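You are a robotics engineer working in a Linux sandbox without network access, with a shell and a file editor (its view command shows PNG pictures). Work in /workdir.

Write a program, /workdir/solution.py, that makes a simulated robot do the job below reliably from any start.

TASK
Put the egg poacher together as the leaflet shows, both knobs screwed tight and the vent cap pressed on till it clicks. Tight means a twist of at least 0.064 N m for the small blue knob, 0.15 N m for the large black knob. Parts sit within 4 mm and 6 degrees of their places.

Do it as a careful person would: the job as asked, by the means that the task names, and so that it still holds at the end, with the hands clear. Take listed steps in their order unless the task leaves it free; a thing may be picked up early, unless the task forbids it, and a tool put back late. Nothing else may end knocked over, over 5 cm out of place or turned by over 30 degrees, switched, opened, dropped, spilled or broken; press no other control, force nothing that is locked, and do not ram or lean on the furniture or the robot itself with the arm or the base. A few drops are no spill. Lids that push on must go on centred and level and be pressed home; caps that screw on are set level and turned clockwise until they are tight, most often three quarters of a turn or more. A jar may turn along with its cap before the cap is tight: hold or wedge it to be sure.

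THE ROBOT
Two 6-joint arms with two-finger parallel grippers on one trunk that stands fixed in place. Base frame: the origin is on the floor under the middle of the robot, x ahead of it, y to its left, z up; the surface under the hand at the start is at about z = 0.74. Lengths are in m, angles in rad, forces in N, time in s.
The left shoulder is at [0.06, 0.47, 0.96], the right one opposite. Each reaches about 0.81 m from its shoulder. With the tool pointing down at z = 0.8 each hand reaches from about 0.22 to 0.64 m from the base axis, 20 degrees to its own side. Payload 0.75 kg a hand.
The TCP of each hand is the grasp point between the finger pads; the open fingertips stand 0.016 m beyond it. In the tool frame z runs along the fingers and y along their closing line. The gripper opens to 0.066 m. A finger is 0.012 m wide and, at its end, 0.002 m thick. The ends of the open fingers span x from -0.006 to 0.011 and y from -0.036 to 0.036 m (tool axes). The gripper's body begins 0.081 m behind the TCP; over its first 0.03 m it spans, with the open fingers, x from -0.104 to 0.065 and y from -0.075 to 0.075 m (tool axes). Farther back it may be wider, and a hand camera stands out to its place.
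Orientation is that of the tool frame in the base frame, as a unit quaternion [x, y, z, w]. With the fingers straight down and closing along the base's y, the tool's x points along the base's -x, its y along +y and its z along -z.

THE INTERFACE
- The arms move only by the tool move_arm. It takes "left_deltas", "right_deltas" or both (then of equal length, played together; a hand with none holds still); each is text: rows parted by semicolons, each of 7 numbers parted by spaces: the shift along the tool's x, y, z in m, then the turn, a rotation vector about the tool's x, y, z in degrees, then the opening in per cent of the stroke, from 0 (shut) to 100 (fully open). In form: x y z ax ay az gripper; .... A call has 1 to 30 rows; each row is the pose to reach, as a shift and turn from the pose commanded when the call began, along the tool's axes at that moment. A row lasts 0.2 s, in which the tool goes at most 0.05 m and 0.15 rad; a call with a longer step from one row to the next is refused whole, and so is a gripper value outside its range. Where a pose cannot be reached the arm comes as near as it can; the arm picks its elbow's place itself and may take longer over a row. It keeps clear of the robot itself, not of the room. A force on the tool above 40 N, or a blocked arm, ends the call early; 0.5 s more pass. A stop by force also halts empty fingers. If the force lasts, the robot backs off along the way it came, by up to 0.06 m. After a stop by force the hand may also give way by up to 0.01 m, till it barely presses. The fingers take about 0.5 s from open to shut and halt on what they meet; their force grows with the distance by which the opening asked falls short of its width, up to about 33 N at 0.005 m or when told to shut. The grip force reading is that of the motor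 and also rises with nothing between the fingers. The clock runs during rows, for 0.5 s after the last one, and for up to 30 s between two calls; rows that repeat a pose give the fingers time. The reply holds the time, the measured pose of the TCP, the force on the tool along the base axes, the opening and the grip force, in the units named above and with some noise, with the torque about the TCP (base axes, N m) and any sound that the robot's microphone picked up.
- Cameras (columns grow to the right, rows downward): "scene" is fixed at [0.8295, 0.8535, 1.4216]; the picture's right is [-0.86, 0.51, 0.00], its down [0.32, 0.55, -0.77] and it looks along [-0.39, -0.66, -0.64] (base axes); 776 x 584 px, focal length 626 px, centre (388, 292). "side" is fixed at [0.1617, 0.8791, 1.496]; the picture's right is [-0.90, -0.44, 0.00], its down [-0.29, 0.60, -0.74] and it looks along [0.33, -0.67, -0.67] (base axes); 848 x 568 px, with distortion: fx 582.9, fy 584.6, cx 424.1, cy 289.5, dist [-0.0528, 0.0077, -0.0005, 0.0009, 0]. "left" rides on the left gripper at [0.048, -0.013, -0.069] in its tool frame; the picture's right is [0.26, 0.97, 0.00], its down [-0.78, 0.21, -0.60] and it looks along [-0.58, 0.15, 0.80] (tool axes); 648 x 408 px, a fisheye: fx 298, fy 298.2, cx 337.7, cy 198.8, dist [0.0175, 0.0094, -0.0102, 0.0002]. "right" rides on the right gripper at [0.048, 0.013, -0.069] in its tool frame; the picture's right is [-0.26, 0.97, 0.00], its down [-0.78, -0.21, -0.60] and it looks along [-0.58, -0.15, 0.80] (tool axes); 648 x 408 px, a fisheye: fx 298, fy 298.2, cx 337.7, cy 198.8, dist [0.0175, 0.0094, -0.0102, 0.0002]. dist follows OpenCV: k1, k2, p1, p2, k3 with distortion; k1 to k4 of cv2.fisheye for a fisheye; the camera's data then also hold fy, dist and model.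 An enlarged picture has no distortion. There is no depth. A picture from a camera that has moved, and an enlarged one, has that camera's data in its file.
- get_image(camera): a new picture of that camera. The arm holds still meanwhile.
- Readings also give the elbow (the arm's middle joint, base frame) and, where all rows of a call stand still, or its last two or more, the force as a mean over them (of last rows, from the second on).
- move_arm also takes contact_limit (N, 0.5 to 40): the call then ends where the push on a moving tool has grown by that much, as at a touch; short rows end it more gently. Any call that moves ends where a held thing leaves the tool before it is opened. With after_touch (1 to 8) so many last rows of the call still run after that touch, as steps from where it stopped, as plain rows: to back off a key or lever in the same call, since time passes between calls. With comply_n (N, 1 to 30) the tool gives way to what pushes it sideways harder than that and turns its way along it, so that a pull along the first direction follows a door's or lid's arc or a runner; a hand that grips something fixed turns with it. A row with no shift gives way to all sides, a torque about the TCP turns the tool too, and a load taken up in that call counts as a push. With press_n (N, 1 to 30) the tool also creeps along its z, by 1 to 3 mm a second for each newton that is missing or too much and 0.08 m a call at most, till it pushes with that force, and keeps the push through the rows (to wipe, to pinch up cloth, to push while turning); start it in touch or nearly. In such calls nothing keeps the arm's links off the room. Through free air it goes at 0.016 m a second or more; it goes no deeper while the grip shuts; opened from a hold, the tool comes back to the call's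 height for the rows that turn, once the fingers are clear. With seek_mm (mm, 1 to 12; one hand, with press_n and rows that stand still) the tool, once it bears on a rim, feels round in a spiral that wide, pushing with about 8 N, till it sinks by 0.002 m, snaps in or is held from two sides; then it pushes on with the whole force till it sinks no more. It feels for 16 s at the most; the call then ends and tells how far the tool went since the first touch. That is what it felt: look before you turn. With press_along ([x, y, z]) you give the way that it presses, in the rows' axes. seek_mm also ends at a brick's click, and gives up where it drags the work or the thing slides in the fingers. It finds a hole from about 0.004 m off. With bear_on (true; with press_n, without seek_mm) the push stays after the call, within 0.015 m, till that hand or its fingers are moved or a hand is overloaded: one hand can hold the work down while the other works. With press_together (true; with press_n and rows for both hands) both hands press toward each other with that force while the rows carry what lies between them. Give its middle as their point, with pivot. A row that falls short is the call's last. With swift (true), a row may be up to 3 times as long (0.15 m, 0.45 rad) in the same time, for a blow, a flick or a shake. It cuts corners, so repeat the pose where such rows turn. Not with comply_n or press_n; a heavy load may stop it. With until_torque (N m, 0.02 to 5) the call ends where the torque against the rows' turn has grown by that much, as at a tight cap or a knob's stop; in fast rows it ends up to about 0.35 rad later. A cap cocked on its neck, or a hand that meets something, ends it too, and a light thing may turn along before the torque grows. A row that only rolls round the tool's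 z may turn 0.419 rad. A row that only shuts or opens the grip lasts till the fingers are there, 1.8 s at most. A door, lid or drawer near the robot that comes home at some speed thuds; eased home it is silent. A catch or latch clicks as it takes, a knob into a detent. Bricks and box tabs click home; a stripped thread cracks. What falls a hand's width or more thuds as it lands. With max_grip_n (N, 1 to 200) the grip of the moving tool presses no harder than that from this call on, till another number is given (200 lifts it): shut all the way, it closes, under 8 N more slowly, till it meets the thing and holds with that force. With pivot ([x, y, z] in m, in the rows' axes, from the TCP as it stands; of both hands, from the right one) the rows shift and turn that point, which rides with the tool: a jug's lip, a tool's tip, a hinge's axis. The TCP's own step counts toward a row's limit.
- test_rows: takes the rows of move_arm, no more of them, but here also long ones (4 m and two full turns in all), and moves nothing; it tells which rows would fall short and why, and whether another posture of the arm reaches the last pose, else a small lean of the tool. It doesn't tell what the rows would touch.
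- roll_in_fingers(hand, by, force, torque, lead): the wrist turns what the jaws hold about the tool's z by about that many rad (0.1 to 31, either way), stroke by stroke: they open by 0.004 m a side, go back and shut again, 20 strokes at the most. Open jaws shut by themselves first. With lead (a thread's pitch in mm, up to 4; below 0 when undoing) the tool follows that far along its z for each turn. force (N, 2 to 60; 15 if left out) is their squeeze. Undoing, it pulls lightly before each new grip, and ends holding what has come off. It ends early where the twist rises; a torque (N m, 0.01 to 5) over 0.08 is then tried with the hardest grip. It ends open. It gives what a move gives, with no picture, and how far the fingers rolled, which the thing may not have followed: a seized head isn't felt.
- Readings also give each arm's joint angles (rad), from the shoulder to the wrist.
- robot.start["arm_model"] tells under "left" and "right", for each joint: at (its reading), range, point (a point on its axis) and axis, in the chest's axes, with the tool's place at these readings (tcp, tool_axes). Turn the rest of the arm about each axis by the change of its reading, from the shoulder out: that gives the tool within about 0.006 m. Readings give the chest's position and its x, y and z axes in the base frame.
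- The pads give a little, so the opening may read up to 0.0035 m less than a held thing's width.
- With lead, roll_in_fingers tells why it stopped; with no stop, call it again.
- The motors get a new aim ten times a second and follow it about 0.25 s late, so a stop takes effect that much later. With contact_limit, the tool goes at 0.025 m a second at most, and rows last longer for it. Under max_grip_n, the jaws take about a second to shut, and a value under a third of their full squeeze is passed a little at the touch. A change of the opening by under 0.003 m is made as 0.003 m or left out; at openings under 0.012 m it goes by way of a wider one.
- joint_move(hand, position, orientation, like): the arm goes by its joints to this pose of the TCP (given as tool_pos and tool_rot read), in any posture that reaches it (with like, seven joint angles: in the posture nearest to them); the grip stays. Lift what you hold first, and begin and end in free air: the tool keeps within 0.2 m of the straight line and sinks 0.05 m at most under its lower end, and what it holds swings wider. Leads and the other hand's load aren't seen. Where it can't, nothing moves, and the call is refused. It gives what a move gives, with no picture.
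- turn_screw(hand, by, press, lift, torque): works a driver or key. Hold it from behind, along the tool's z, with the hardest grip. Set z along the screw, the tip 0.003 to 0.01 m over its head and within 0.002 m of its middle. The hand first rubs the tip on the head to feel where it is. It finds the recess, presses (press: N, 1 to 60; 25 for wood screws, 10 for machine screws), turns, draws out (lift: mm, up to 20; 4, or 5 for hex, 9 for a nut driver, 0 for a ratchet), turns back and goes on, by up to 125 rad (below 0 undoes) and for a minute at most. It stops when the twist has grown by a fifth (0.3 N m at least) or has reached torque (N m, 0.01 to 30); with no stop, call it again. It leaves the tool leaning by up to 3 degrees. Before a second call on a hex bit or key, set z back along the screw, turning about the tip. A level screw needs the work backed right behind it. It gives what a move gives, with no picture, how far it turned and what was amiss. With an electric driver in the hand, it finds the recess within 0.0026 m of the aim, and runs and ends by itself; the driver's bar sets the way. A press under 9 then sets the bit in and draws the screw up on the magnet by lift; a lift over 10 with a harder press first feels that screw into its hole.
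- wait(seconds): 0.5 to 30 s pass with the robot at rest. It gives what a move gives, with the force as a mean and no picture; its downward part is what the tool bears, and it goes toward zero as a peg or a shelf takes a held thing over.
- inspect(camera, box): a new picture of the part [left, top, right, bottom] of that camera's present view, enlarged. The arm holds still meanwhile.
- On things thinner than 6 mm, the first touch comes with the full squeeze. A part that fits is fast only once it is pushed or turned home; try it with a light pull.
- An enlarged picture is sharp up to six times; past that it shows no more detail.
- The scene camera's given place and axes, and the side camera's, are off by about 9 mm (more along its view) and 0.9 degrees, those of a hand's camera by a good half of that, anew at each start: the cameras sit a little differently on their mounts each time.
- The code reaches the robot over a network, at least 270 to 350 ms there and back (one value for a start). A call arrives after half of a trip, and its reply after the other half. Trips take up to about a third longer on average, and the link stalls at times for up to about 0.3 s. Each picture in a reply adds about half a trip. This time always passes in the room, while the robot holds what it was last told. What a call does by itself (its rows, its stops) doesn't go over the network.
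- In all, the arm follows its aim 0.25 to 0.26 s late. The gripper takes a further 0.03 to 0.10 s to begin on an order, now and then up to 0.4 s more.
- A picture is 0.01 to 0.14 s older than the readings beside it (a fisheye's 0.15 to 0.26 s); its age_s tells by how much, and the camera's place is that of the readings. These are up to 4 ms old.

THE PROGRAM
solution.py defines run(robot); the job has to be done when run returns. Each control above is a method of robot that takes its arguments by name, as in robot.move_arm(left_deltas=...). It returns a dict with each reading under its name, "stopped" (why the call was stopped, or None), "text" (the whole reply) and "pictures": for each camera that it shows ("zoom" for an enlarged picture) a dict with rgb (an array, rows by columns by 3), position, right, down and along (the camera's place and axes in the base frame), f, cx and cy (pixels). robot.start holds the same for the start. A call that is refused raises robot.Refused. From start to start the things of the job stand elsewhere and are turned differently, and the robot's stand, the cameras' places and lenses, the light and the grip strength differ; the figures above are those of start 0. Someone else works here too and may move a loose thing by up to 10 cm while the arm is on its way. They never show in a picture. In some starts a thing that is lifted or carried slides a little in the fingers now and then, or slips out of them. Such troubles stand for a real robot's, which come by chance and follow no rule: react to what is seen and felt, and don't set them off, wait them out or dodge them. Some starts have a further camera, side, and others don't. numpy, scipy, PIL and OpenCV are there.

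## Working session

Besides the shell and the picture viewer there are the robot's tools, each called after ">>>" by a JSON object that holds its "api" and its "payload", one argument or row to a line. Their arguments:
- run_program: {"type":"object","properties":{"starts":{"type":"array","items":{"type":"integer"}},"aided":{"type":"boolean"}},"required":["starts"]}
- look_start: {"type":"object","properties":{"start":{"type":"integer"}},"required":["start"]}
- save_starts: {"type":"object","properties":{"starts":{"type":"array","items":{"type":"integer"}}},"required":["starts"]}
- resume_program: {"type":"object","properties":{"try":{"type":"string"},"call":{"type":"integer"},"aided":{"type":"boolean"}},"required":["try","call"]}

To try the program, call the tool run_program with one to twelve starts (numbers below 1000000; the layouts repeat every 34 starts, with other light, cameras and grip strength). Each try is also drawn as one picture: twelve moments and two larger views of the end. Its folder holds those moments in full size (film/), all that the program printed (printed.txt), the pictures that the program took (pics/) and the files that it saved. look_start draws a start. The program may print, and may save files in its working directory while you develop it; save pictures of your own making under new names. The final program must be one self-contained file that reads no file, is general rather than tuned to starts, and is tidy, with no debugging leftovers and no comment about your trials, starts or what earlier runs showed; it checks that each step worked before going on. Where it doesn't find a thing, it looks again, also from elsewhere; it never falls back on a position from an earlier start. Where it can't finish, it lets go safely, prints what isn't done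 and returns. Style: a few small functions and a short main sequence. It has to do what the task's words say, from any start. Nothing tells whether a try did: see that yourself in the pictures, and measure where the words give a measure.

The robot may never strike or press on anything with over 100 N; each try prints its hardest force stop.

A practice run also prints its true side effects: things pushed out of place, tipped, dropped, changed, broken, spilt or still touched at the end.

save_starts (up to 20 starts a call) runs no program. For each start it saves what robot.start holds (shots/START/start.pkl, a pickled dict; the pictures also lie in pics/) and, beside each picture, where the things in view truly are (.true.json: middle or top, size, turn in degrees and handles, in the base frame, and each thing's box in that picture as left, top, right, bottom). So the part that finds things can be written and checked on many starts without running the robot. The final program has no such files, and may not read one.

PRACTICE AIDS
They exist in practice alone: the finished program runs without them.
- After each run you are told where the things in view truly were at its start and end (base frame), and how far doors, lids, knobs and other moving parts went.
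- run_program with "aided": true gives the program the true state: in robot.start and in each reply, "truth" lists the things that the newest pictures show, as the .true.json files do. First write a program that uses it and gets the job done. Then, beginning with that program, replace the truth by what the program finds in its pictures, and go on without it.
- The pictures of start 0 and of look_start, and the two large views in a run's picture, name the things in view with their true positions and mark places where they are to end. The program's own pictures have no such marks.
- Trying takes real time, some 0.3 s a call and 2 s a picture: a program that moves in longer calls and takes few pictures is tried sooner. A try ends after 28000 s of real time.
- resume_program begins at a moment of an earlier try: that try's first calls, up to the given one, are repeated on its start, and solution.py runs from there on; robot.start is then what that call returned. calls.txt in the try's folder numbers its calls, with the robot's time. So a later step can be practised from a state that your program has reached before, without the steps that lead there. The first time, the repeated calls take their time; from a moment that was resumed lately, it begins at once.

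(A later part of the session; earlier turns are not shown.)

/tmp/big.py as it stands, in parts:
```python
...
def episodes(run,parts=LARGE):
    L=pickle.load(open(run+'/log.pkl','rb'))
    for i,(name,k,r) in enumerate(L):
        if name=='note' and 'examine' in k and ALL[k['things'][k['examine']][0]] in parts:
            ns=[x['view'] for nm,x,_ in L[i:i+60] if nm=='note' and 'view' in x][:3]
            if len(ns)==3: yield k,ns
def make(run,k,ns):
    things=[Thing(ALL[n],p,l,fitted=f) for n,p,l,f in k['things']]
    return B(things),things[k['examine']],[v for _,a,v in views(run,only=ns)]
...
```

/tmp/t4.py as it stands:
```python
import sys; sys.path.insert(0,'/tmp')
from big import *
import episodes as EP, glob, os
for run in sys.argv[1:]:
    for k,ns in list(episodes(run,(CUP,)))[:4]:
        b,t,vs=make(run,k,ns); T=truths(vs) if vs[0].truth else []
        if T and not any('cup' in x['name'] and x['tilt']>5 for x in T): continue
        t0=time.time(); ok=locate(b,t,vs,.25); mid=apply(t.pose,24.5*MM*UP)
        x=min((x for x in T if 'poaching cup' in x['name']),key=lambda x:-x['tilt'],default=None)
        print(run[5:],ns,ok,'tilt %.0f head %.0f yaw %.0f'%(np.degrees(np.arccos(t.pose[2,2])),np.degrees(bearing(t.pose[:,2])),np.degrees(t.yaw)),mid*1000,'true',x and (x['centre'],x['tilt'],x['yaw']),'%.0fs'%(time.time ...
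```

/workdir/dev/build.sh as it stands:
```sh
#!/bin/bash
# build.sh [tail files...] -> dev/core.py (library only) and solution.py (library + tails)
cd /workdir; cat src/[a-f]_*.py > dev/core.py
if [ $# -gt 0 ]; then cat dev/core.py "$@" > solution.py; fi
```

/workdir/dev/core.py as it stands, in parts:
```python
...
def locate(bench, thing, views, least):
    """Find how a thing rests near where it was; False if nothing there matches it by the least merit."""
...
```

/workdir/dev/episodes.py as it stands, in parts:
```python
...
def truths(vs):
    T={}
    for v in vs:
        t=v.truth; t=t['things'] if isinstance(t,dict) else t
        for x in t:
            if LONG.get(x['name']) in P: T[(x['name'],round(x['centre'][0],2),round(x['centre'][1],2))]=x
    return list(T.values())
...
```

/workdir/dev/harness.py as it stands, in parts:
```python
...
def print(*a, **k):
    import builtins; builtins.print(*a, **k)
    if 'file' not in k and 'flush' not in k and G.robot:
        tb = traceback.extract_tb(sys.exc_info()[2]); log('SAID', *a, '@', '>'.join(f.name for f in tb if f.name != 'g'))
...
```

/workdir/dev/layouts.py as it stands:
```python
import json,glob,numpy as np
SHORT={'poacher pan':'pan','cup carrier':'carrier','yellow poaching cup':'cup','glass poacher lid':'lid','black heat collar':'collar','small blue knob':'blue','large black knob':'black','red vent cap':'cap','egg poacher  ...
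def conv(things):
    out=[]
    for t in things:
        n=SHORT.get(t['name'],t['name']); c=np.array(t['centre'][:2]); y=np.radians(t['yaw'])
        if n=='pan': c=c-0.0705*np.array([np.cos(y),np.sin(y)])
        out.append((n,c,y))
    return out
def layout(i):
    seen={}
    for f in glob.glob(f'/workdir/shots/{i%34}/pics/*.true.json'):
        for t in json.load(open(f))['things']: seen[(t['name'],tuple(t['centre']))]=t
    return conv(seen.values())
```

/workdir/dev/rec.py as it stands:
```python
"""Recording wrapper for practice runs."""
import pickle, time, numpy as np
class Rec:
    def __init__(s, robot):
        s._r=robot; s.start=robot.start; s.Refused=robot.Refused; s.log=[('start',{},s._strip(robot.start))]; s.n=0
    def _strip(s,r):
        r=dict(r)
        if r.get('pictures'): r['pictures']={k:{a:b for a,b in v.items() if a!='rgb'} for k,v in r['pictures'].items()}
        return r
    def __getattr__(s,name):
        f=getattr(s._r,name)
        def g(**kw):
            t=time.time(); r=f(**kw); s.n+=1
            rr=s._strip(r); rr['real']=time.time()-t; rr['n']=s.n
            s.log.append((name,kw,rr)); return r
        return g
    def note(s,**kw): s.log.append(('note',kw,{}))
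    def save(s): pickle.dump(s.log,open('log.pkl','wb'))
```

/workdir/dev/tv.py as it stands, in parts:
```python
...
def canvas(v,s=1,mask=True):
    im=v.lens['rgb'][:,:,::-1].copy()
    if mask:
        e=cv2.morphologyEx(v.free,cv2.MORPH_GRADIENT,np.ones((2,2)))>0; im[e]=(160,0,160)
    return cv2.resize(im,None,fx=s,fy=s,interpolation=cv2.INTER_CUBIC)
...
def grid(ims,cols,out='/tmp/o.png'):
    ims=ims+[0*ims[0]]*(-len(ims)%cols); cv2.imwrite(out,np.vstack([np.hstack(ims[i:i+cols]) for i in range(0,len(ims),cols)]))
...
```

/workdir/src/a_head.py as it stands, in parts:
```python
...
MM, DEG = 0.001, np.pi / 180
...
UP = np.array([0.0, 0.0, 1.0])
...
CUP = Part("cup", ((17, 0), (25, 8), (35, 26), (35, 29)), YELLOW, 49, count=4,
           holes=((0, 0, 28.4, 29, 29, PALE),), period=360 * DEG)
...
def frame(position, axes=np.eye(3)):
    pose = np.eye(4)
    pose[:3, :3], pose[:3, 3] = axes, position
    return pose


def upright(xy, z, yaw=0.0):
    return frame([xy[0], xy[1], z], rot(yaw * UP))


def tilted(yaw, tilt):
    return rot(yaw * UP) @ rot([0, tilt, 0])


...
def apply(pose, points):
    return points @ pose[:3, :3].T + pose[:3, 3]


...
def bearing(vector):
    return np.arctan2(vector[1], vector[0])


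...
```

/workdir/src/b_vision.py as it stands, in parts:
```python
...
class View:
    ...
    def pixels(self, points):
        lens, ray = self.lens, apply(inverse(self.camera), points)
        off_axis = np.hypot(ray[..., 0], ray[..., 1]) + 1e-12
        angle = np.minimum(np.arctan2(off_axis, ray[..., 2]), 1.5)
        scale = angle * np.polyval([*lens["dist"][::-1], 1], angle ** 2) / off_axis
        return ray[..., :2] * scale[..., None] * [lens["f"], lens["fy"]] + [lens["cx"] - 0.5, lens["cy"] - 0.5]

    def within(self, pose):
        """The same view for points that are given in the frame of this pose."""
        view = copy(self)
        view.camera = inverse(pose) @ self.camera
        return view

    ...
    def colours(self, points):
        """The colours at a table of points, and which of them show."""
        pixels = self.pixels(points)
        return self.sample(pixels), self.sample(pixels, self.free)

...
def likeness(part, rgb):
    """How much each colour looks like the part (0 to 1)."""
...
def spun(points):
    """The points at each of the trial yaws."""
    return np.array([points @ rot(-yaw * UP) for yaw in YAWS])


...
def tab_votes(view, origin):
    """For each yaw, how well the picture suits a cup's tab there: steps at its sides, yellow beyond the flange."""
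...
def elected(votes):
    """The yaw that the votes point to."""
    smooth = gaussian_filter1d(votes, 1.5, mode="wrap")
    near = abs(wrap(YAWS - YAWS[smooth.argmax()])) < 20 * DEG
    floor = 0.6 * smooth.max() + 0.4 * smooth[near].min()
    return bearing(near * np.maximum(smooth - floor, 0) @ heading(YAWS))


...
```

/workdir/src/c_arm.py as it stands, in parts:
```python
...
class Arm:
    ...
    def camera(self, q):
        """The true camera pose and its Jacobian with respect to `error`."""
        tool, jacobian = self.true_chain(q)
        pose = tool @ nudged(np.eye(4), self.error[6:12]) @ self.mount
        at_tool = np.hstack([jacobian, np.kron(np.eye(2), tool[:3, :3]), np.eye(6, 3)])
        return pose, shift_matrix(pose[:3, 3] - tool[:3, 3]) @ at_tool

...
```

```bash
cd /workdir; cat dev/harness.py; cat dev/x12.py
```

```text
# ---------------------------------------------------------------- dev harness
import sys, pickle, traceback, time
sys.path.insert(0, '/workdir/dev')
from rec import Rec
from layouts import conv, layout, SHORT as LONG
np.set_printoptions(precision=1, suppress=True, linewidth=200)
SHORT = dict(pan=PAN, carrier=CARRIER, lid=LID, cup=CUP, collar=COLLAR, blue=BLUE_KNOB, black=BLACK_KNOB, cap=CAP)
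_look = Arm.look
def look_and_save(self):
    view = _look(self)
    n = self.robot.n
    cv2.imwrite(f'i{n:04d}.png', view.lens['rgb'][:, :, ::-1])
    self.robot.note(view=n, arm=self.name, q=view.q, opening=view.opening, error=self.error.copy(), spread=self.error_spread.copy(), mount=self.mount, white=self.white)
    return view
Arm.look = look_and_save
def say(robot, *a): print(f'[{robot.n}]', *a, flush=True)
def dump(bench, name):
    arms = [{k: (v and bench.things.index(v) if k == 'load' else v) for k, v in a.__dict__.items() if k not in ('robot', 'reading')} for a in bench.arms]
    things = [{**t.__dict__, 'part': t.part.name} for t in bench.things]
    n = bench.left.robot.n
    pickle.dump(dict(arms=arms, things=things, busy=bench.busy and bench.busy.name, n=n, places=getattr(bench, 'places', None), room=getattr(bench, 'room', None), reserved=bench.reserved), open(f'state_{name}.pkl', 'wb'))
    log('checkpoint', name)
def restore(robot, name):
    import glob
    S = [(pickle.load(open(f, 'rb')), f) for f in sorted(glob.glob(f'/workdir/runs/*/state_{name}.pkl'), reverse=True)]
    s, f = min(S, key=lambda s: round(sum(abs(a['q'] - np.array(robot.start[a['name'] + '_joint angles'])[JOINTS]).sum() for a in s[0]['arms']), 3))
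    print('restored', f, s['n']); bench = Bench.__new__(Bench); arms = []
    reply = robot.wait(seconds=0.5); robot.n = s['n'] + 1
    for d in s['arms']:
        a = Arm.__new__(Arm); a.__dict__.update(d); a.robot = robot; a.reading = reply; arms.append(a)
    bench.left, bench.right = bench.arms = tuple(arms); parts = {p.name: p for p in (*SHORT.values(), VENT)}
    bench.things = [Thing(**{k: v for k, v in {**t, 'part': parts[t['part']]}.items() if k in Thing.__dataclass_fields__}) for t in s['things']]
    bench.busy = {a.name: a for a in arms}.get(s['busy']); bench.witness = None
    bench.places, bench.room, bench.reserved = s.get('places'), s.get('room'), s.get('reserved')
    for a in arms: a.load = None if a.load is None else bench.things[a.load]
    G.bench = bench
    return bench
def true_things(robot):
    t = robot.start['truth']; t = t['things'] if isinstance(t, dict) else t
    return [Thing(SHORT[n], upright(c, TABLE, y)) for n, c, y in conv(t) if n in SHORT]
def guarded(robot, main):
    G.robot = robot = Rec(robot)
    try: main(robot)
    except Exception: traceback.print_exc(file=sys.stdout)
    finally: robot.save()
def tr(robot, reply=None):
    """short truth from a fresh look"""
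    t = (reply or robot.get_image(camera='scene')).get('truth'); t = t['things'] if isinstance(t, dict) else t
    return t
def brief(things, *names):
    return ' | '.join(f"{t['name'].split()[-1]} {np.array(t['centre']) * 1000} y{t['yaw']} t{t['tilt']}" for t in things if any(n in t['name'] for n in names))
def force(arm): return np.array(arm.reading.get(arm.name + '_mean force', arm.read('force')))
class G: robot = None; bench = None; quiet = False
NAME = {v: k for k, v in SHORT.items()}
HALF = dict(pan=31, carrier=11.25, lid=31, cup=24.5, collar=4, blue=10.5, black=14.5, cap=8.5)
def truth_now():
    out = {}
    for _, _, r in G.robot.log[::-1][:60]:
        for t in r.get('truth') or []:
            if LONG.get(t['name']) in SHORT and (LONG[t['name']] not in out or out[LONG[t['name']]][0] is r): out.setdefault(LONG[t['name']], [r]).append(t)
    return {k: v[1:] for k, v in out.items()}
NAME[VENT] = 'vent'
def true_of(part, xy):
    if part is VENT:
        t = true_of(LID, xy); return t and (t[0] + 56 * heading(np.radians(t[1])), t[1], t[2])
    ts = truth_now().get(NAME[part])
    if not ts: return None
    t = min(ts, key=lambda t: norm(conv([t])[0][1] - xy)); n, c, y = conv([t])[0]
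    return np.r_[c * 1000, t['centre'][2] * 1000 - 740 - HALF[n]], t['yaw'], t['tilt']
def vs_truth(part, pose):
    t = true_of(part, pose[:2, 3])
    if t is None: return ''
    o = f"err {(pose[:3, 3] - TABLE * UP) * 1000 - t[0]}"
    if part.period: o += ' yaw %.0f' % np.degrees(wrap(bearing(pose[:, 0]) - t[1] * DEG, part.period))
    return o + (f' TILT {t[2]}' if t[2] > 1 else '')
def vs_seat(part, xy):
    base, radius, height, _ = SEATS[part]; t, b = true_of(part, xy), true_of(base, xy)
    if t is None or b is None: return ''
    turns = [b[1] + 45 + 90 * k for k in range(4)] if part is CUP else [b[1]]
    turn = min(turns, key=lambda a: norm(t[0] - b[0] - radius * heading(np.radians(a))))
    o = f"TRUE off seat {t[0] - b[0] - radius * heading(np.radians(turn)) - height * UP} tilt {t[2]}"
    return o + (' yaw %.0f' % np.degrees(wrap((t[1] - turn) * DEG, part.period)) if part.period else '')
def extra(arm):
    return ' '.join(l for l in arm.reading['text'].split('\n') if not l.startswith(('left_', 'right_', 'time_s', 'chest', 'truth', 'left joints', 'right joints', 'stops so')))[:330]
def log(*a):
    with open('log.txt', 'a') as f: print(f'[{G.robot.n}]', *a, file=f)
    if str(a[0]).startswith(('TROUBLE', 'GAVE', 'DONE', 'CRASH')): print(f'[{G.robot.n}]', *a, flush=True)
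def wrapped(name, after, owner=None):
    f = getattr(owner, name) if owner else globals()[name]
    def g(*a, **k):
        r = f(*a, **k)
        try: after(r, *a, **k)
        except Exception: traceback.print_exc(file=sys.stdout)
        return r
    setattr(owner, name, g) if owner else globals().__setitem__(name, g)
G.fits = []
def remember(r, *a, **k): G.fit = r; G.fits = G.fits[-5:] + [r]
wrapped('fit_edges', remember)
_update = Thing.update
def update(self, view, fit): G.used = fit; _update(self, view, fit)
Thing.update = update
_examine = examine
def examine(bench, thing, *a):
    G.robot.note(examine=bench.things.index(thing), things=[(t.part.name, t.pose.copy(), t.level, t.fitted) for t in bench.things]); return _examine(bench, thing, *a)
def after_sight(ok, bench, arm, thing, view, slack, least=0):
    f = G.used if ok else G.fit
    log(' sight', arm.name[0], thing.part.name, 'slack %.0f' % (slack * 1000), ok, 'm %.2f s %.2f' % (f.match, f.shown), vs_truth(thing.part, thing.pose), 'votes %.2f' % np.max(thing.votes) if thing.part.period else '')
wrapped('sight', after_sight)
_measure = measure_load
def measure_load(arm, view):
    before = arm.held; G.robot.note(load=arm.load.part.name, held=arm.held); G.fits = []; r = _measure(arm, view)
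    if not G.fits: G.fits = [fit_part(view, LID, arm.tool @ arm.held, MM)]
    f = G.fits[0]
    log(' load', arm.name[0], arm.load.part.name, 'open %.1f' % (1000 * arm.read('opening')), 'm', '/'.join('%.2f' % f.match for f in G.fits), 's %.2f' % f.shown, 'change', twist_between(before, inverse(arm.tool) @ f.pose if arm.load.part is LID else arm.held) * [1000, 1000, 1000, 57, 57, 57], vs_truth(arm.load.part, arm.tool @ arm.held)); return r
wrapped('pick', lambda arm, bench, thing, choose: log('PICKED', arm.name, thing.part.name, 'lean %.0f' % np.degrees(np.arccos(min(1, -arm.tool[2, 2])))))
def after_offer(seat, bench, arm):
    log('OFFERED', arm.load.part.name, 'believed', (arm.tool @ arm.held - seat)[:3, 3] * 1000, vs_seat(arm.load.part, seat[:2, 3])); G.seat = seat; G.part = arm.load.part
wrapped('offer', after_offer)
def state(arm):
    part = arm.load.part
    if G.seat is None or G.part is not part: return vs_truth(part, arm.tool @ arm.held)
    return f"bel {(arm.tool @ arm.held - G.seat)[:3, 3] * 1000} {vs_seat(part, G.seat[:2, 3])} F {force(arm).round()} op {1000 * arm.read('opening'):.1f}"
G.seat = None
wrapped('stir', lambda r, arm, m, w: log('  stir', w, state(arm)), Arm)
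wrapped('bear', lambda r, arm, n: arm.load and log('  bear', n, state(arm)), Arm)
wrapped('descend', lambda r, arm, seat: log('  descended', state(arm)))
wrapped('release', lambda r, arm: arm.load and log('  released', state(arm)))
wrapped('set_aside', lambda r, bench, thing: log('SET ASIDE', thing.part.name, thing.xy * 1000, vs_truth(thing.part, thing.pose)))
wrapped('locate', lambda r, bench, thing, views, least: log('POSTURE', thing.part.name, r, 'level %.0f' % ((thing.level - TABLE) * 1000), 'tilt %.0f head %.0f' % (np.degrees(np.arccos(thing.pose[2, 2].clip(-1, 1))), np.degrees(bearing(thing.pose[:, 2]))), 'middle', apply(thing.pose, thing.part.height * MM / 2 * UP) * 1000, 'TRUE', [(np.array(t['centre']) * 1000, t['tilt']) for t in truth_now().get(NAME[thing.part], [])]))
wrapped('note_fall', lambda r, bench, arm: log('FELL', arm.load.part.name, arm.load.pose[:3, 3] * 1000, vs_truth(arm.load.part, arm.load.pose)))
wrapped('drag_pan', lambda r, bench, pan: log('DRAGGED', pan.xy * 1000, vs_truth(PAN, pan.pose)))
def after_install(r, bench, thing):
    log('INSTALLED', thing.part.name, vs_seat(thing.part, thing.xy), 't %.0f' % bench.busy.reading['time_s']); G.seat = None; dump(bench, f'{NAME[thing.part]}{sum(t.fitted for t in bench.things)}')
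wrapped('install', after_install)
_take = Arm.take_in
def take_in(self, reply):
    _take(self, reply)
    if G.robot and extra(self).strip() and not G.quiet: log('  !', extra(self)[:200])
Arm.take_in = take_in
def which(robot):
    pan = [x for x in conv(robot.start['truth']) if x[0] in ('pan', 'carrier', 'lid')]
    return min(range(34), key=lambda i: sum(norm(c - x[1]) for n, c, y in layout(i) for x in pan if x[0] == n))
def angles(arm, knob):
    k, b, p = (true_of(x, knob.xy) for x in (knob.part, SEATS[knob.part][0], PAN))
    return 'q6 %.0f lag %.0f Tz %.2f Fz %.0f op %.1f knob %.0f base %.0f pan %.0f z %.1f hand %s' % (np.degrees(arm.q @ arm.clockwise), 1000 * (arm.command - arm.q) @ arm.clockwise, arm.read('ft_torque')[2], force(arm)[2], 1000 * arm.read('opening'), k[1], b[1], p[1], k[0][2] - b[0][2] - SEATS[knob.part][2], (arm.tool[:3, 3] - TABLE * UP) * 1000 - k[0]) + (f' TILT {b[2]}' if b[2] > 1 else '')
def after_glide(r, arm, change, rows, **o):
    if rows == 30:
        knob = arm.load or min((t for t in G.bench.things if t.part in TWISTS), key=lambda t: norm(t.pose[:3, 3] - arm.tool[:3, 3]))
        log('  turned %.0f' % np.degrees(change @ arm.clockwise), o, 'free' if r else 'STOP', angles(arm, knob))
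wrapped('glide', after_glide, Arm)
def whole(bench):
    return ' ; '.join(f"{NAME[t.part]} {vs_seat(t.part, t.xy)[14:]}" for t in bench.stack if t.part not in (PAN, VENT)) + f" ; pan {true_of(PAN, WORK)[0][:2]}"
def after_square(r, bench, knob):
    log('FASTENED', whole(bench)); dump(bench, 'fastened_' + NAME[knob.part])
wrapped('fasten', after_square)
def after_skew(r, bench, knob):
    b, p = (true_of(x, knob.xy) for x in (SEATS[knob.part][0], PAN))
    log('SKEW believed %.1f true %.0f' % (np.degrees(r), np.degrees(wrap((b[1] - p[1]) * DEG, SEATS[knob.part][0].period))), 'pan', vs_truth(PAN, bench[PAN].pose), 'votes %.2f %.2f' % (np.max(bench[PAN].votes), np.max(bench[SEATS[knob.part][0]].votes)))
wrapped('skew', after_skew)
wrapped('start_thread', lambda r, bench, arm, seat: log('CAUGHT' if r else 'MISSED', off(arm, bench[SEATS[arm.load.part][0]].pose)[:2] * 1000, state(arm)))
wrapped('lower', lambda r, bench, arm, seat: log('DOWN' if r else 'MISSED', state(arm)))
wrapped('sink', lambda r, arm, n: arm.load or log('  pressed', n, 'F', force(arm).round(), vs_seat(CAP, arm.tool[:2, 3]), 'tip', (apply(arm.tool, np.array([3.5, 0, 15.8]) * MM) - G.bench[CAP].pose[:3, 3]) * 1000))
wrapped('press_home', lambda r, bench, cap: log('PRESSED', vs_seat(CAP, cap.xy)))
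wrapped('screw_tight', lambda r, bench, knob: (log('TIGHT', angles(bench.busy, knob)), dump(bench, 'tight_' + NAME[knob.part])))
wrapped('survey', lambda r, bench: (dump(bench, 'survey'), [log('  ', t.part.name, vs_truth(t.part, t.pose)) for t in bench.things]))
wrapped('bring_pan', lambda r, bench, pan: dump(bench, 'dragged'))
_init = Bench.__init__
def bench_init(self, robot): _init(self, robot); G.bench = self
Bench.__init__ = bench_init
def print(*a, **k):
    import builtins; builtins.print(*a, **k)
    if 'file' not in k and 'flush' not in k and G.robot:
        tb = traceback.extract_tb(sys.exc_info()[2]); log('SAID', *a, '@', '>'.join(f.name for f in tb if f.name != 'g'))
_on_stud = on_stud
def on_stud(bench, arm):
    seen, real = [], globals()['off']
    def spy(a, pose):
        r = real(a, pose); part = a.load.part
        t, b, p = (true_of(x, pose[:2, 3]) for x in (part, SEATS[part][0], PAN))
        seen.append((r[:2] * 1000, t and b and t[0] - b[0] - SEATS[part][2] * UP, p and p[0][:2], a.tool[:2, 3] * 1000)); return r
    globals()['off'] = spy
    try: ok = _on_stud(bench, arm)
    finally: globals()['off'] = real
    log('ONSTUD', ok, *(f'bel {s[0]} true {s[1]} pan {s[2]} hand {s[3]} |' for s in seen))
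    if not ok and all(s[1] is not None and norm(s[1][:2]) < 1.2 and s[1][2] < 7 for s in seen):
        log('OVERRIDE'); return True
    return ok
_run = run
def drop(arm):
    arm.send([arm.command] * 3, min(STROKE, float(arm.read('opening')) + 0.014)); arm.grip(0)
_offer = offer
def offer(bench, arm):
    part = arm.load.part
    if G.plan.get(part):
        far = G.plan[part].pop(0) * MM; seat = seat_of_load(bench, arm)
        way = bearing(arm.load.xy - seat[:2, 3]) if far > 0.03 else G.rng.uniform(0, 7)
        carry(bench, arm, lifted(frame(seat[:3, 3] + far * heading(way), seat[:3, :3]), SEATS[part][3] * MM + 0.025))
        drop(arm); log('DROPPED', part.name, far * 1000, 't %.0f' % arm.reading['time_s']); raise Failure('it was dropped on purpose')
    return _offer(bench, arm)
def drops(**k): return {SHORT[n]: [v] for n, v in k.items()}
PLANS = {3: drops(carrier=6, cap=2), 7: drops(carrier=110, collar=4), 9: drops(lid=5, black=2), 12: drops(lid=130, cap=4), 15: drops(lid=10, collar=10),
         17: drops(black=5, cap=1), 20: drops(collar=2, black=10), 22: drops(lid=60, blue=2), 26: drops(cap=8), 27: drops(collar=20, blue=5), 30: drops(black=1, carrier=12), 31: drops(cap=3, lid=3)}
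def main(robot):
    i = which(robot); G.rng = np.random.default_rng(i); G.plan = PLANS.get(i, {})
    _run(robot); log('END', 't %.0f' % G.bench.left.reading['time_s'], whole(G.bench))
_recover = recover
def recover(bench, thing):
    if max(a.reading['time_s'] for a in bench.arms) > 1900: raise Failure('time is up')
    _recover(bench, thing); log('RECOVERED', thing.part.name, 'level %.0f' % (1000 * (thing.level - TABLE)), vs_truth(thing.part, thing.pose))
def run(robot): guarded(robot, main)
```

```bash
cd /workdir; export OMP_NUM_THREADS=1; cat /tmp/big.py; cat dev/episodes.py; bash dev/build.sh; timeout 500 python3 /tmp/t4.py runs/027_start310
```

```text
import sys; sys.path.insert(0,'/workdir/dev')
import core; from tv import *; from episodes import truths,B,N,LONG
ALL={**PARTS,'vent':VENT}
def episodes(run,parts=LARGE):
    L=pickle.load(open(run+'/log.pkl','rb'))
    for i,(name,k,r) in enumerate(L):
        if name=='note' and 'examine' in k and ALL[k['things'][k['examine']][0]] in parts:
            ns=[x['view'] for nm,x,_ in L[i:i+60] if nm=='note' and 'view' in x][:3]
            if len(ns)==3: yield k,ns
def make(run,k,ns):
    things=[Thing(ALL[n],p,l,fitted=f) for n,p,l,f in k['things']]
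    return B(things),things[k['examine']],[v for _,a,v in views(run,only=ns)]
if __name__=='__main__':
    ims=[]
    for s in sys.argv[1:]:
        run=f'runs/025_start{s}'; k,ns=next(episodes(run)); b,t,vs=make(run,k,ns)
        for n,v in zip(ns,vs):
            im=canvas(v,mask=False); cv2.putText(im,f'{s} {n}',(5,20),0,.7,(0,0,255),2); ims.append(cv2.resize(im,None,fx=.8,fy=.8,interpolation=cv2.INTER_AREA))
    grid(ims,3)
"""Replay recorded examine episodes through locate: episodes.py part-of(0/1) run..."""
import sys,re; sys.path.insert(0,'/workdir/dev')
import core; from tv import *; from layouts import SHORT as LONG
N={v:k for k,v in P.items()}
class B(Bench):
    def __init__(s,things): s.things=things
def old_episodes(run):
    out=[]; seq=[]
    for l in open(run+'/log.txt'):
        m=re.match(r'\[(\d+)\] POSTURE (blue knob|black knob|vent cap) (True|False)',l)
        if m and 'level' not in l: out.append((int(m[1]),PARTS[m[2]],m[3]))
        m=re.match(r'\[(\d+)\]  sight . (cup|collar|blue knob|black knob|vent cap) slack 130 (True|False)',l)
        if m:
            seq.append((int(m[1]),m[2],m[3]))
            if len(seq)==3: out.append((seq[2][0],PARTS[m[2]],'/'.join(s[2][0] for s in seq))); seq=[]
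    return out
def truths(vs):
    T={}
    for v in vs:
        t=v.truth; t=t['things'] if isinstance(t,dict) else t
        for x in t:
            if LONG.get(x['name']) in P: T[(x['name'],round(x['centre'][0],2),round(x['centre'][1],2))]=x
    return list(T.values())
def report(tag,bench,thing,vs,T):
    part=thing.part; t0=time.time(); seen=[]; real=core.fit_views
    def spy(views,part,pose,doubt):
        r=real(views,part,pose,doubt); seen.append((r[1]*(0.85 if doubt.any() else 1),r[0],doubt.any())); return r
    core.fit_views=spy; ok=core.locate(bench,thing,vs,.36); core.fit_views=real
    mid=apply(thing.pose,part.height*MM/2*UP); mine=[x for x in T if P[LONG[x['name']]] is part]
    t=min(mine,key=lambda x:norm(np.array(x['centre'])-mid)) if mine else None
    tilt=np.degrees(np.arccos(thing.pose[2,2].clip(-1,1))); seen.sort(key=lambda s:-s[0])
    other=next((s for s in seen if norm(s[1][:3,3]-seen[0][1][:3,3])>.008 or norm(s[1][:3,2]-seen[0][1][:3,2])>.35),(0,))
    e=(mid-t['centre'])*1000 if t else np.full(3,999.); bad=not ok or t is None or abs(tilt-t['tilt'])>8 or norm(e)>14
    print(tag,N[part],ok,'merit %.2f/%.2f'%(seen[0][0] if seen else 0,other[0]),'level %.0f tilt %.0f'%((thing.level-TABLE)*1000,tilt),'true tilt',t and t['tilt'],'z %.0f'%(t['centre'][2]*1000-740) if t else '','err',e.round(),'n',len(seen),'%.0fs'%(time.time()-t0),'BAD'*bool(bad),flush=True)
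    return ok
def old(run,only=None):
    L=pickle.load(open(run+'/log.pkl','rb')); ns=[k['view'] for name,k,r in L if name=='note' and 'view' in k]
    for n,part,was in old_episodes(run):
        if only and n not in only: continue
        three=[x for x in ns if x<=n][-3:]; vs=[v for _,a,v in views(run,only=three)]; T=truths(vs)
        xy=vs[0].tool[:2,3]-.02*vs[0].tool[:2,0]
        things=[Thing(P[nm],upright(c,TABLE,y)) for x in T for nm,c,y in conv([x])]
        own=min([t for t in things if t.part is part],key=lambda t:norm(t.xy-xy),default=None)
        thing=Thing(part,upright(vs[2].tool[:2,3]-.02*vs[2].tool[:2,0],TABLE))
        bench=B([t for t in things if t is not own]+[thing]); report(f'{run[5:]} {n} {was}',bench,thing,vs,T)
        yield thing,vs
if __name__=='__main__':
    for run in sys.argv[2:][int(sys.argv[1])::2]: list(old(run))
027_start310 [350, 352, 354] True tilt 43 head -5 yaw -4 [377.4  41.9 812.4] true None 8s
027_start310 [386, 388, 390] True tilt 44 head -5 yaw 2 [377.8  41.9 812.3] true None 5s
027_start310 [392, 394, 396] True tilt 43 head -5 yaw 10 [378.1  41.7 811.9] true None 3s
027_start310 [399, 401, 403] True tilt 42 head -4 yaw -1 [377.4  41.6 811.4] true None 4s
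```

```bash
cd /workdir; export OMP_NUM_THREADS=1; cat > /tmp/t5.py <<'E'
import sys; sys.path.insert(0,'/tmp')
from big import *
run=sys.argv[1]; ims=[]
for k,ns in list(episodes(run,(CUP,)))[:2]:
    b,t,vs=make(run,k,ns); locate(b,t,vs,.25)
    base=frame(t.pose[:3,3],tilted(bearing(t.pose[:,2]),np.arccos(t.pose[2,2])))
    for n,v in zip(ns,vs):
        im=canvas(v,mask=False); c=v.pixels(apply(t.pose,24.5*MM*UP)).astype(int)
        w=v.within(base); vt=tab_votes(w,0)
        print(n,'eye',(w.camera[:3,3]*1000).round(),'votes',vt[::10].round(2))
        p=v.pixels(apply(base,np.array([[-31.5,y,z] for y,z in ((-9,29),(-9,49),(9,49),(9,29))])*MM))
        cv2.polylines(im,[p.round().astype(np.int32)],False,(0,0,255),1)
        im=cv2.copyMakeBorder(im,120,120,120,120,0)[c[1]:c[1]+240,c[0]:c[0]+240]; im=cv2.resize(im,None,fx=2,fy=2,interpolation=cv2.INTER_CUBIC); cv2.putText(im,str(n),(5,20),0,.7,(0,0,255),2); ims.append(im)
grid(ims,3)
E
python3 /tmp/t5.py runs/027_start310
```

```text
350 eye [-205.   22.   54.] votes [0. 0. 0. 0. 0. 0. 0. 0. 0. 0. 0. 0.]
352 eye [-216.  -55.   46.] votes [0. 0. 0. 0. 0. 0. 0. 0. 0. 0. 0. 0.]
354 eye [-146.   33.  104.] votes [ 0.7  0.1  0.   0.   0.  -0.  -0.1 -0.2 -0.6 -0.7 -0.5  0.1]
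386 eye [-205.   21.   53.] votes [0. 0. 0. 0. 0. 0. 0. 0. 0. 0. 0. 0.]
388 eye [-217.  -58.   42.] votes [0. 0. 0. 0. 0. 0. 0. 0. 0. 0. 0. 0.]
390 eye [-147.   32.  106.] votes [ 0.6  0.1  0.   0.   0.  -0.1 -0.1 -0.1 -0.6 -0.7 -0.5  0. ]
```

View /tmp/o.png

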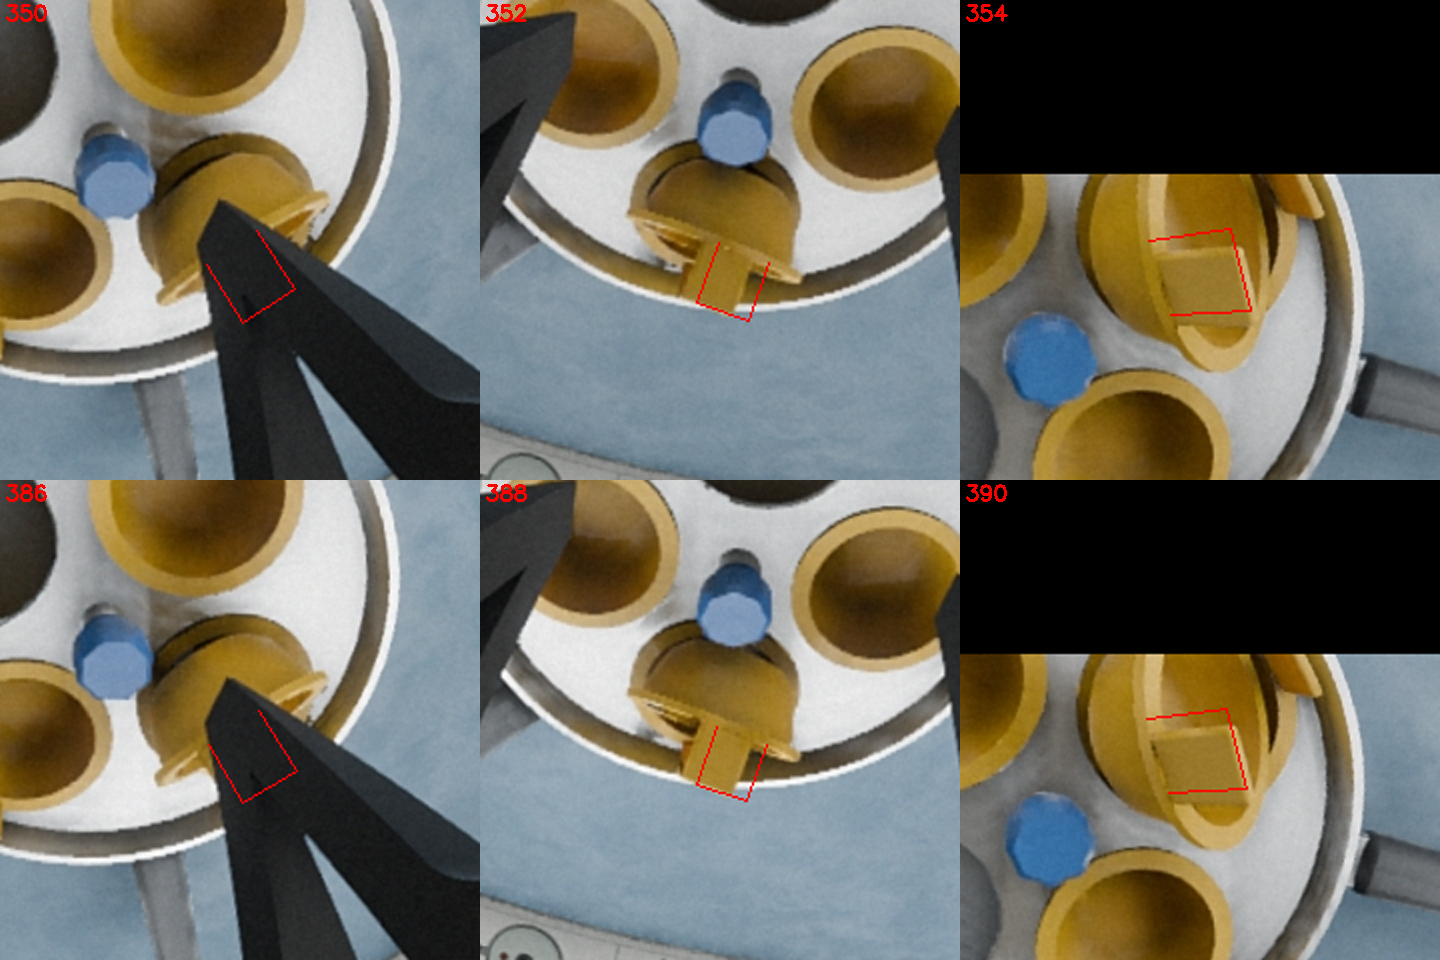

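```bash
cd /workdir; export OMP_NUM_THREADS=1; cat > /tmp/t6.py <<'E'
import sys; sys.path.insert(0,'/tmp')
from big import *
def ridge(view):
    def yellow(offsets):
        rgb, free = view.colours(spun(np.array([[31.5, y, z] for y in offsets for z in (38, 42, 46)]) * MM))
        return likeness(CUP, rgb).mean(1), free.mean(1)
    (a,fa),(b,fb),(c,fc)=yellow((-5,0,5)),yellow((-13,-15)),yellow((13,15))
    return (a-np.maximum(b,c))*fa*fb*fc,(a-(b+c)/2)*fa*fb*fc
for run in sys.argv[1:]:
    for k,ns in list(episodes(run,(CUP,)))[:4]:
        b,t,vs=make(run,k,ns); T=truths(vs) if vs[0].truth else []
        if T and not any('cup' in x['name'] and x['tilt']>5 for x in T): continue
        ok=locate(b,t,vs,.25)
        if not t.askew: continue
        head=bearing(t.pose[:,2]); base=frame(t.pose[:3,3],tilted(head,np.arccos(t.pose[2,2])))
        x=min((x for x in T if 'poaching cup' in x['name']),key=lambda x:-x['tilt'],default=None)
        old=sum(tab_votes(v.within(base),0) for v in vs); r1,r2=map(sum,zip(*(ridge(v.within(base)) for v in vs)))
        def s(v):
            p=base@upright((0,0),0,elected(v)); return '%.0f(%.2f)'%(np.degrees(bearing(p[:,0])),v.max())
        print(run[5:],ns,'tilt %.0f head %.0f'%(np.degrees(np.arccos(t.pose[2,2])),np.degrees(head)),'true',x and x['yaw'],'old',s(old),'r1',s(r1),'r2',s(r2),'old+2r1',s(old+2*r1),'old+2r2',s(old+2*r2),flush=True)
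E
R=$(grep -l "POSTURE cup" runs/025*/log.txt runs/026*/log.txt | sed 's/\/log.txt//'); echo $R; timeout 550 python3 /tmp/t6.py runs/027_start310 > /tmp/a.txt & timeout 550 python3 /tmp/t6.py $R; wait; cat /tmp/a.txt
```

```text
runs/025_start206 runs/025_start207 runs/025_start209 runs/026_start245 runs/026_start247 runs/026_start255 runs/026_start258 runs/026_start269
025_start206 [256, 258, 265] tilt 35 head -75 true 105.0 old 103(0.70) r1 -74(0.01) r2 72(0.77) old+2r1 103(0.69) old+2r2 72(1.49)
025_start206 [324, 326, 333] tilt 31 head -40 true 95.0 old 95(0.74) r1 -40(0.00) r2 176(0.70) old+2r1 99(0.66) old+2r2 91(1.86)
025_start207 [206, 210, 217] tilt 32 head -138 true 106.0 old 106(1.22) r1 -52(0.24) r2 129(1.25) old+2r1 106(1.22) old+2r2 130(2.85)
025_start207 [251, 253, 257] tilt 32 head -139 true 106.0 old 105(1.26) r1 -54(0.26) r2 131(1.25) old+2r1 106(1.26) old+2r2 132(3.05)
025_start209 [305, 307, 311] tilt 31 head 158 true 94.0 old 94(2.39) r1 94(1.85) r2 96(2.30) old+2r1 94(6.05) old+2r2 95(6.62)
025_start209 [361, 363, 365] tilt 44 head 23 true 103.0 old 103(2.49) r1 97(0.77) r2 96(1.66) old+2r1 99(4.02) old+2r2 98(5.53)
025_start209 [407, 409, 411] tilt 44 head 23 true 103.0 old 103(2.49) r1 95(1.12) r2 95(1.86) old+2r1 97(4.48) old+2r2 97(5.91)
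027_start310 [350, 352, 354] tilt 43 head -5 true None old -4(0.74) r1 -166(0.28) r2 -152(0.57) old+2r1 7(0.88) old+2r2 3(0.93)
027_start310 [386, 388, 390] tilt 44 head -5 true None old 2(0.71) r1 -166(0.23) r2 -155(0.48) old+2r1 10(0.81) old+2r2 7(1.09)
027_start310 [392, 394, 396] tilt 43 head -5 true None old 10(2.24) r1 13(0.50) r2 -161(0.99) old+2r1 12(3.22) old+2r2 11(3.60)
027_start310 [399, 401, 403] tilt 42 head -4 true None old -1(0.79) r1 -167(0.33) r2 -153(0.55) old+2r1 10(0.90) old+2r2 4(1.13)
```

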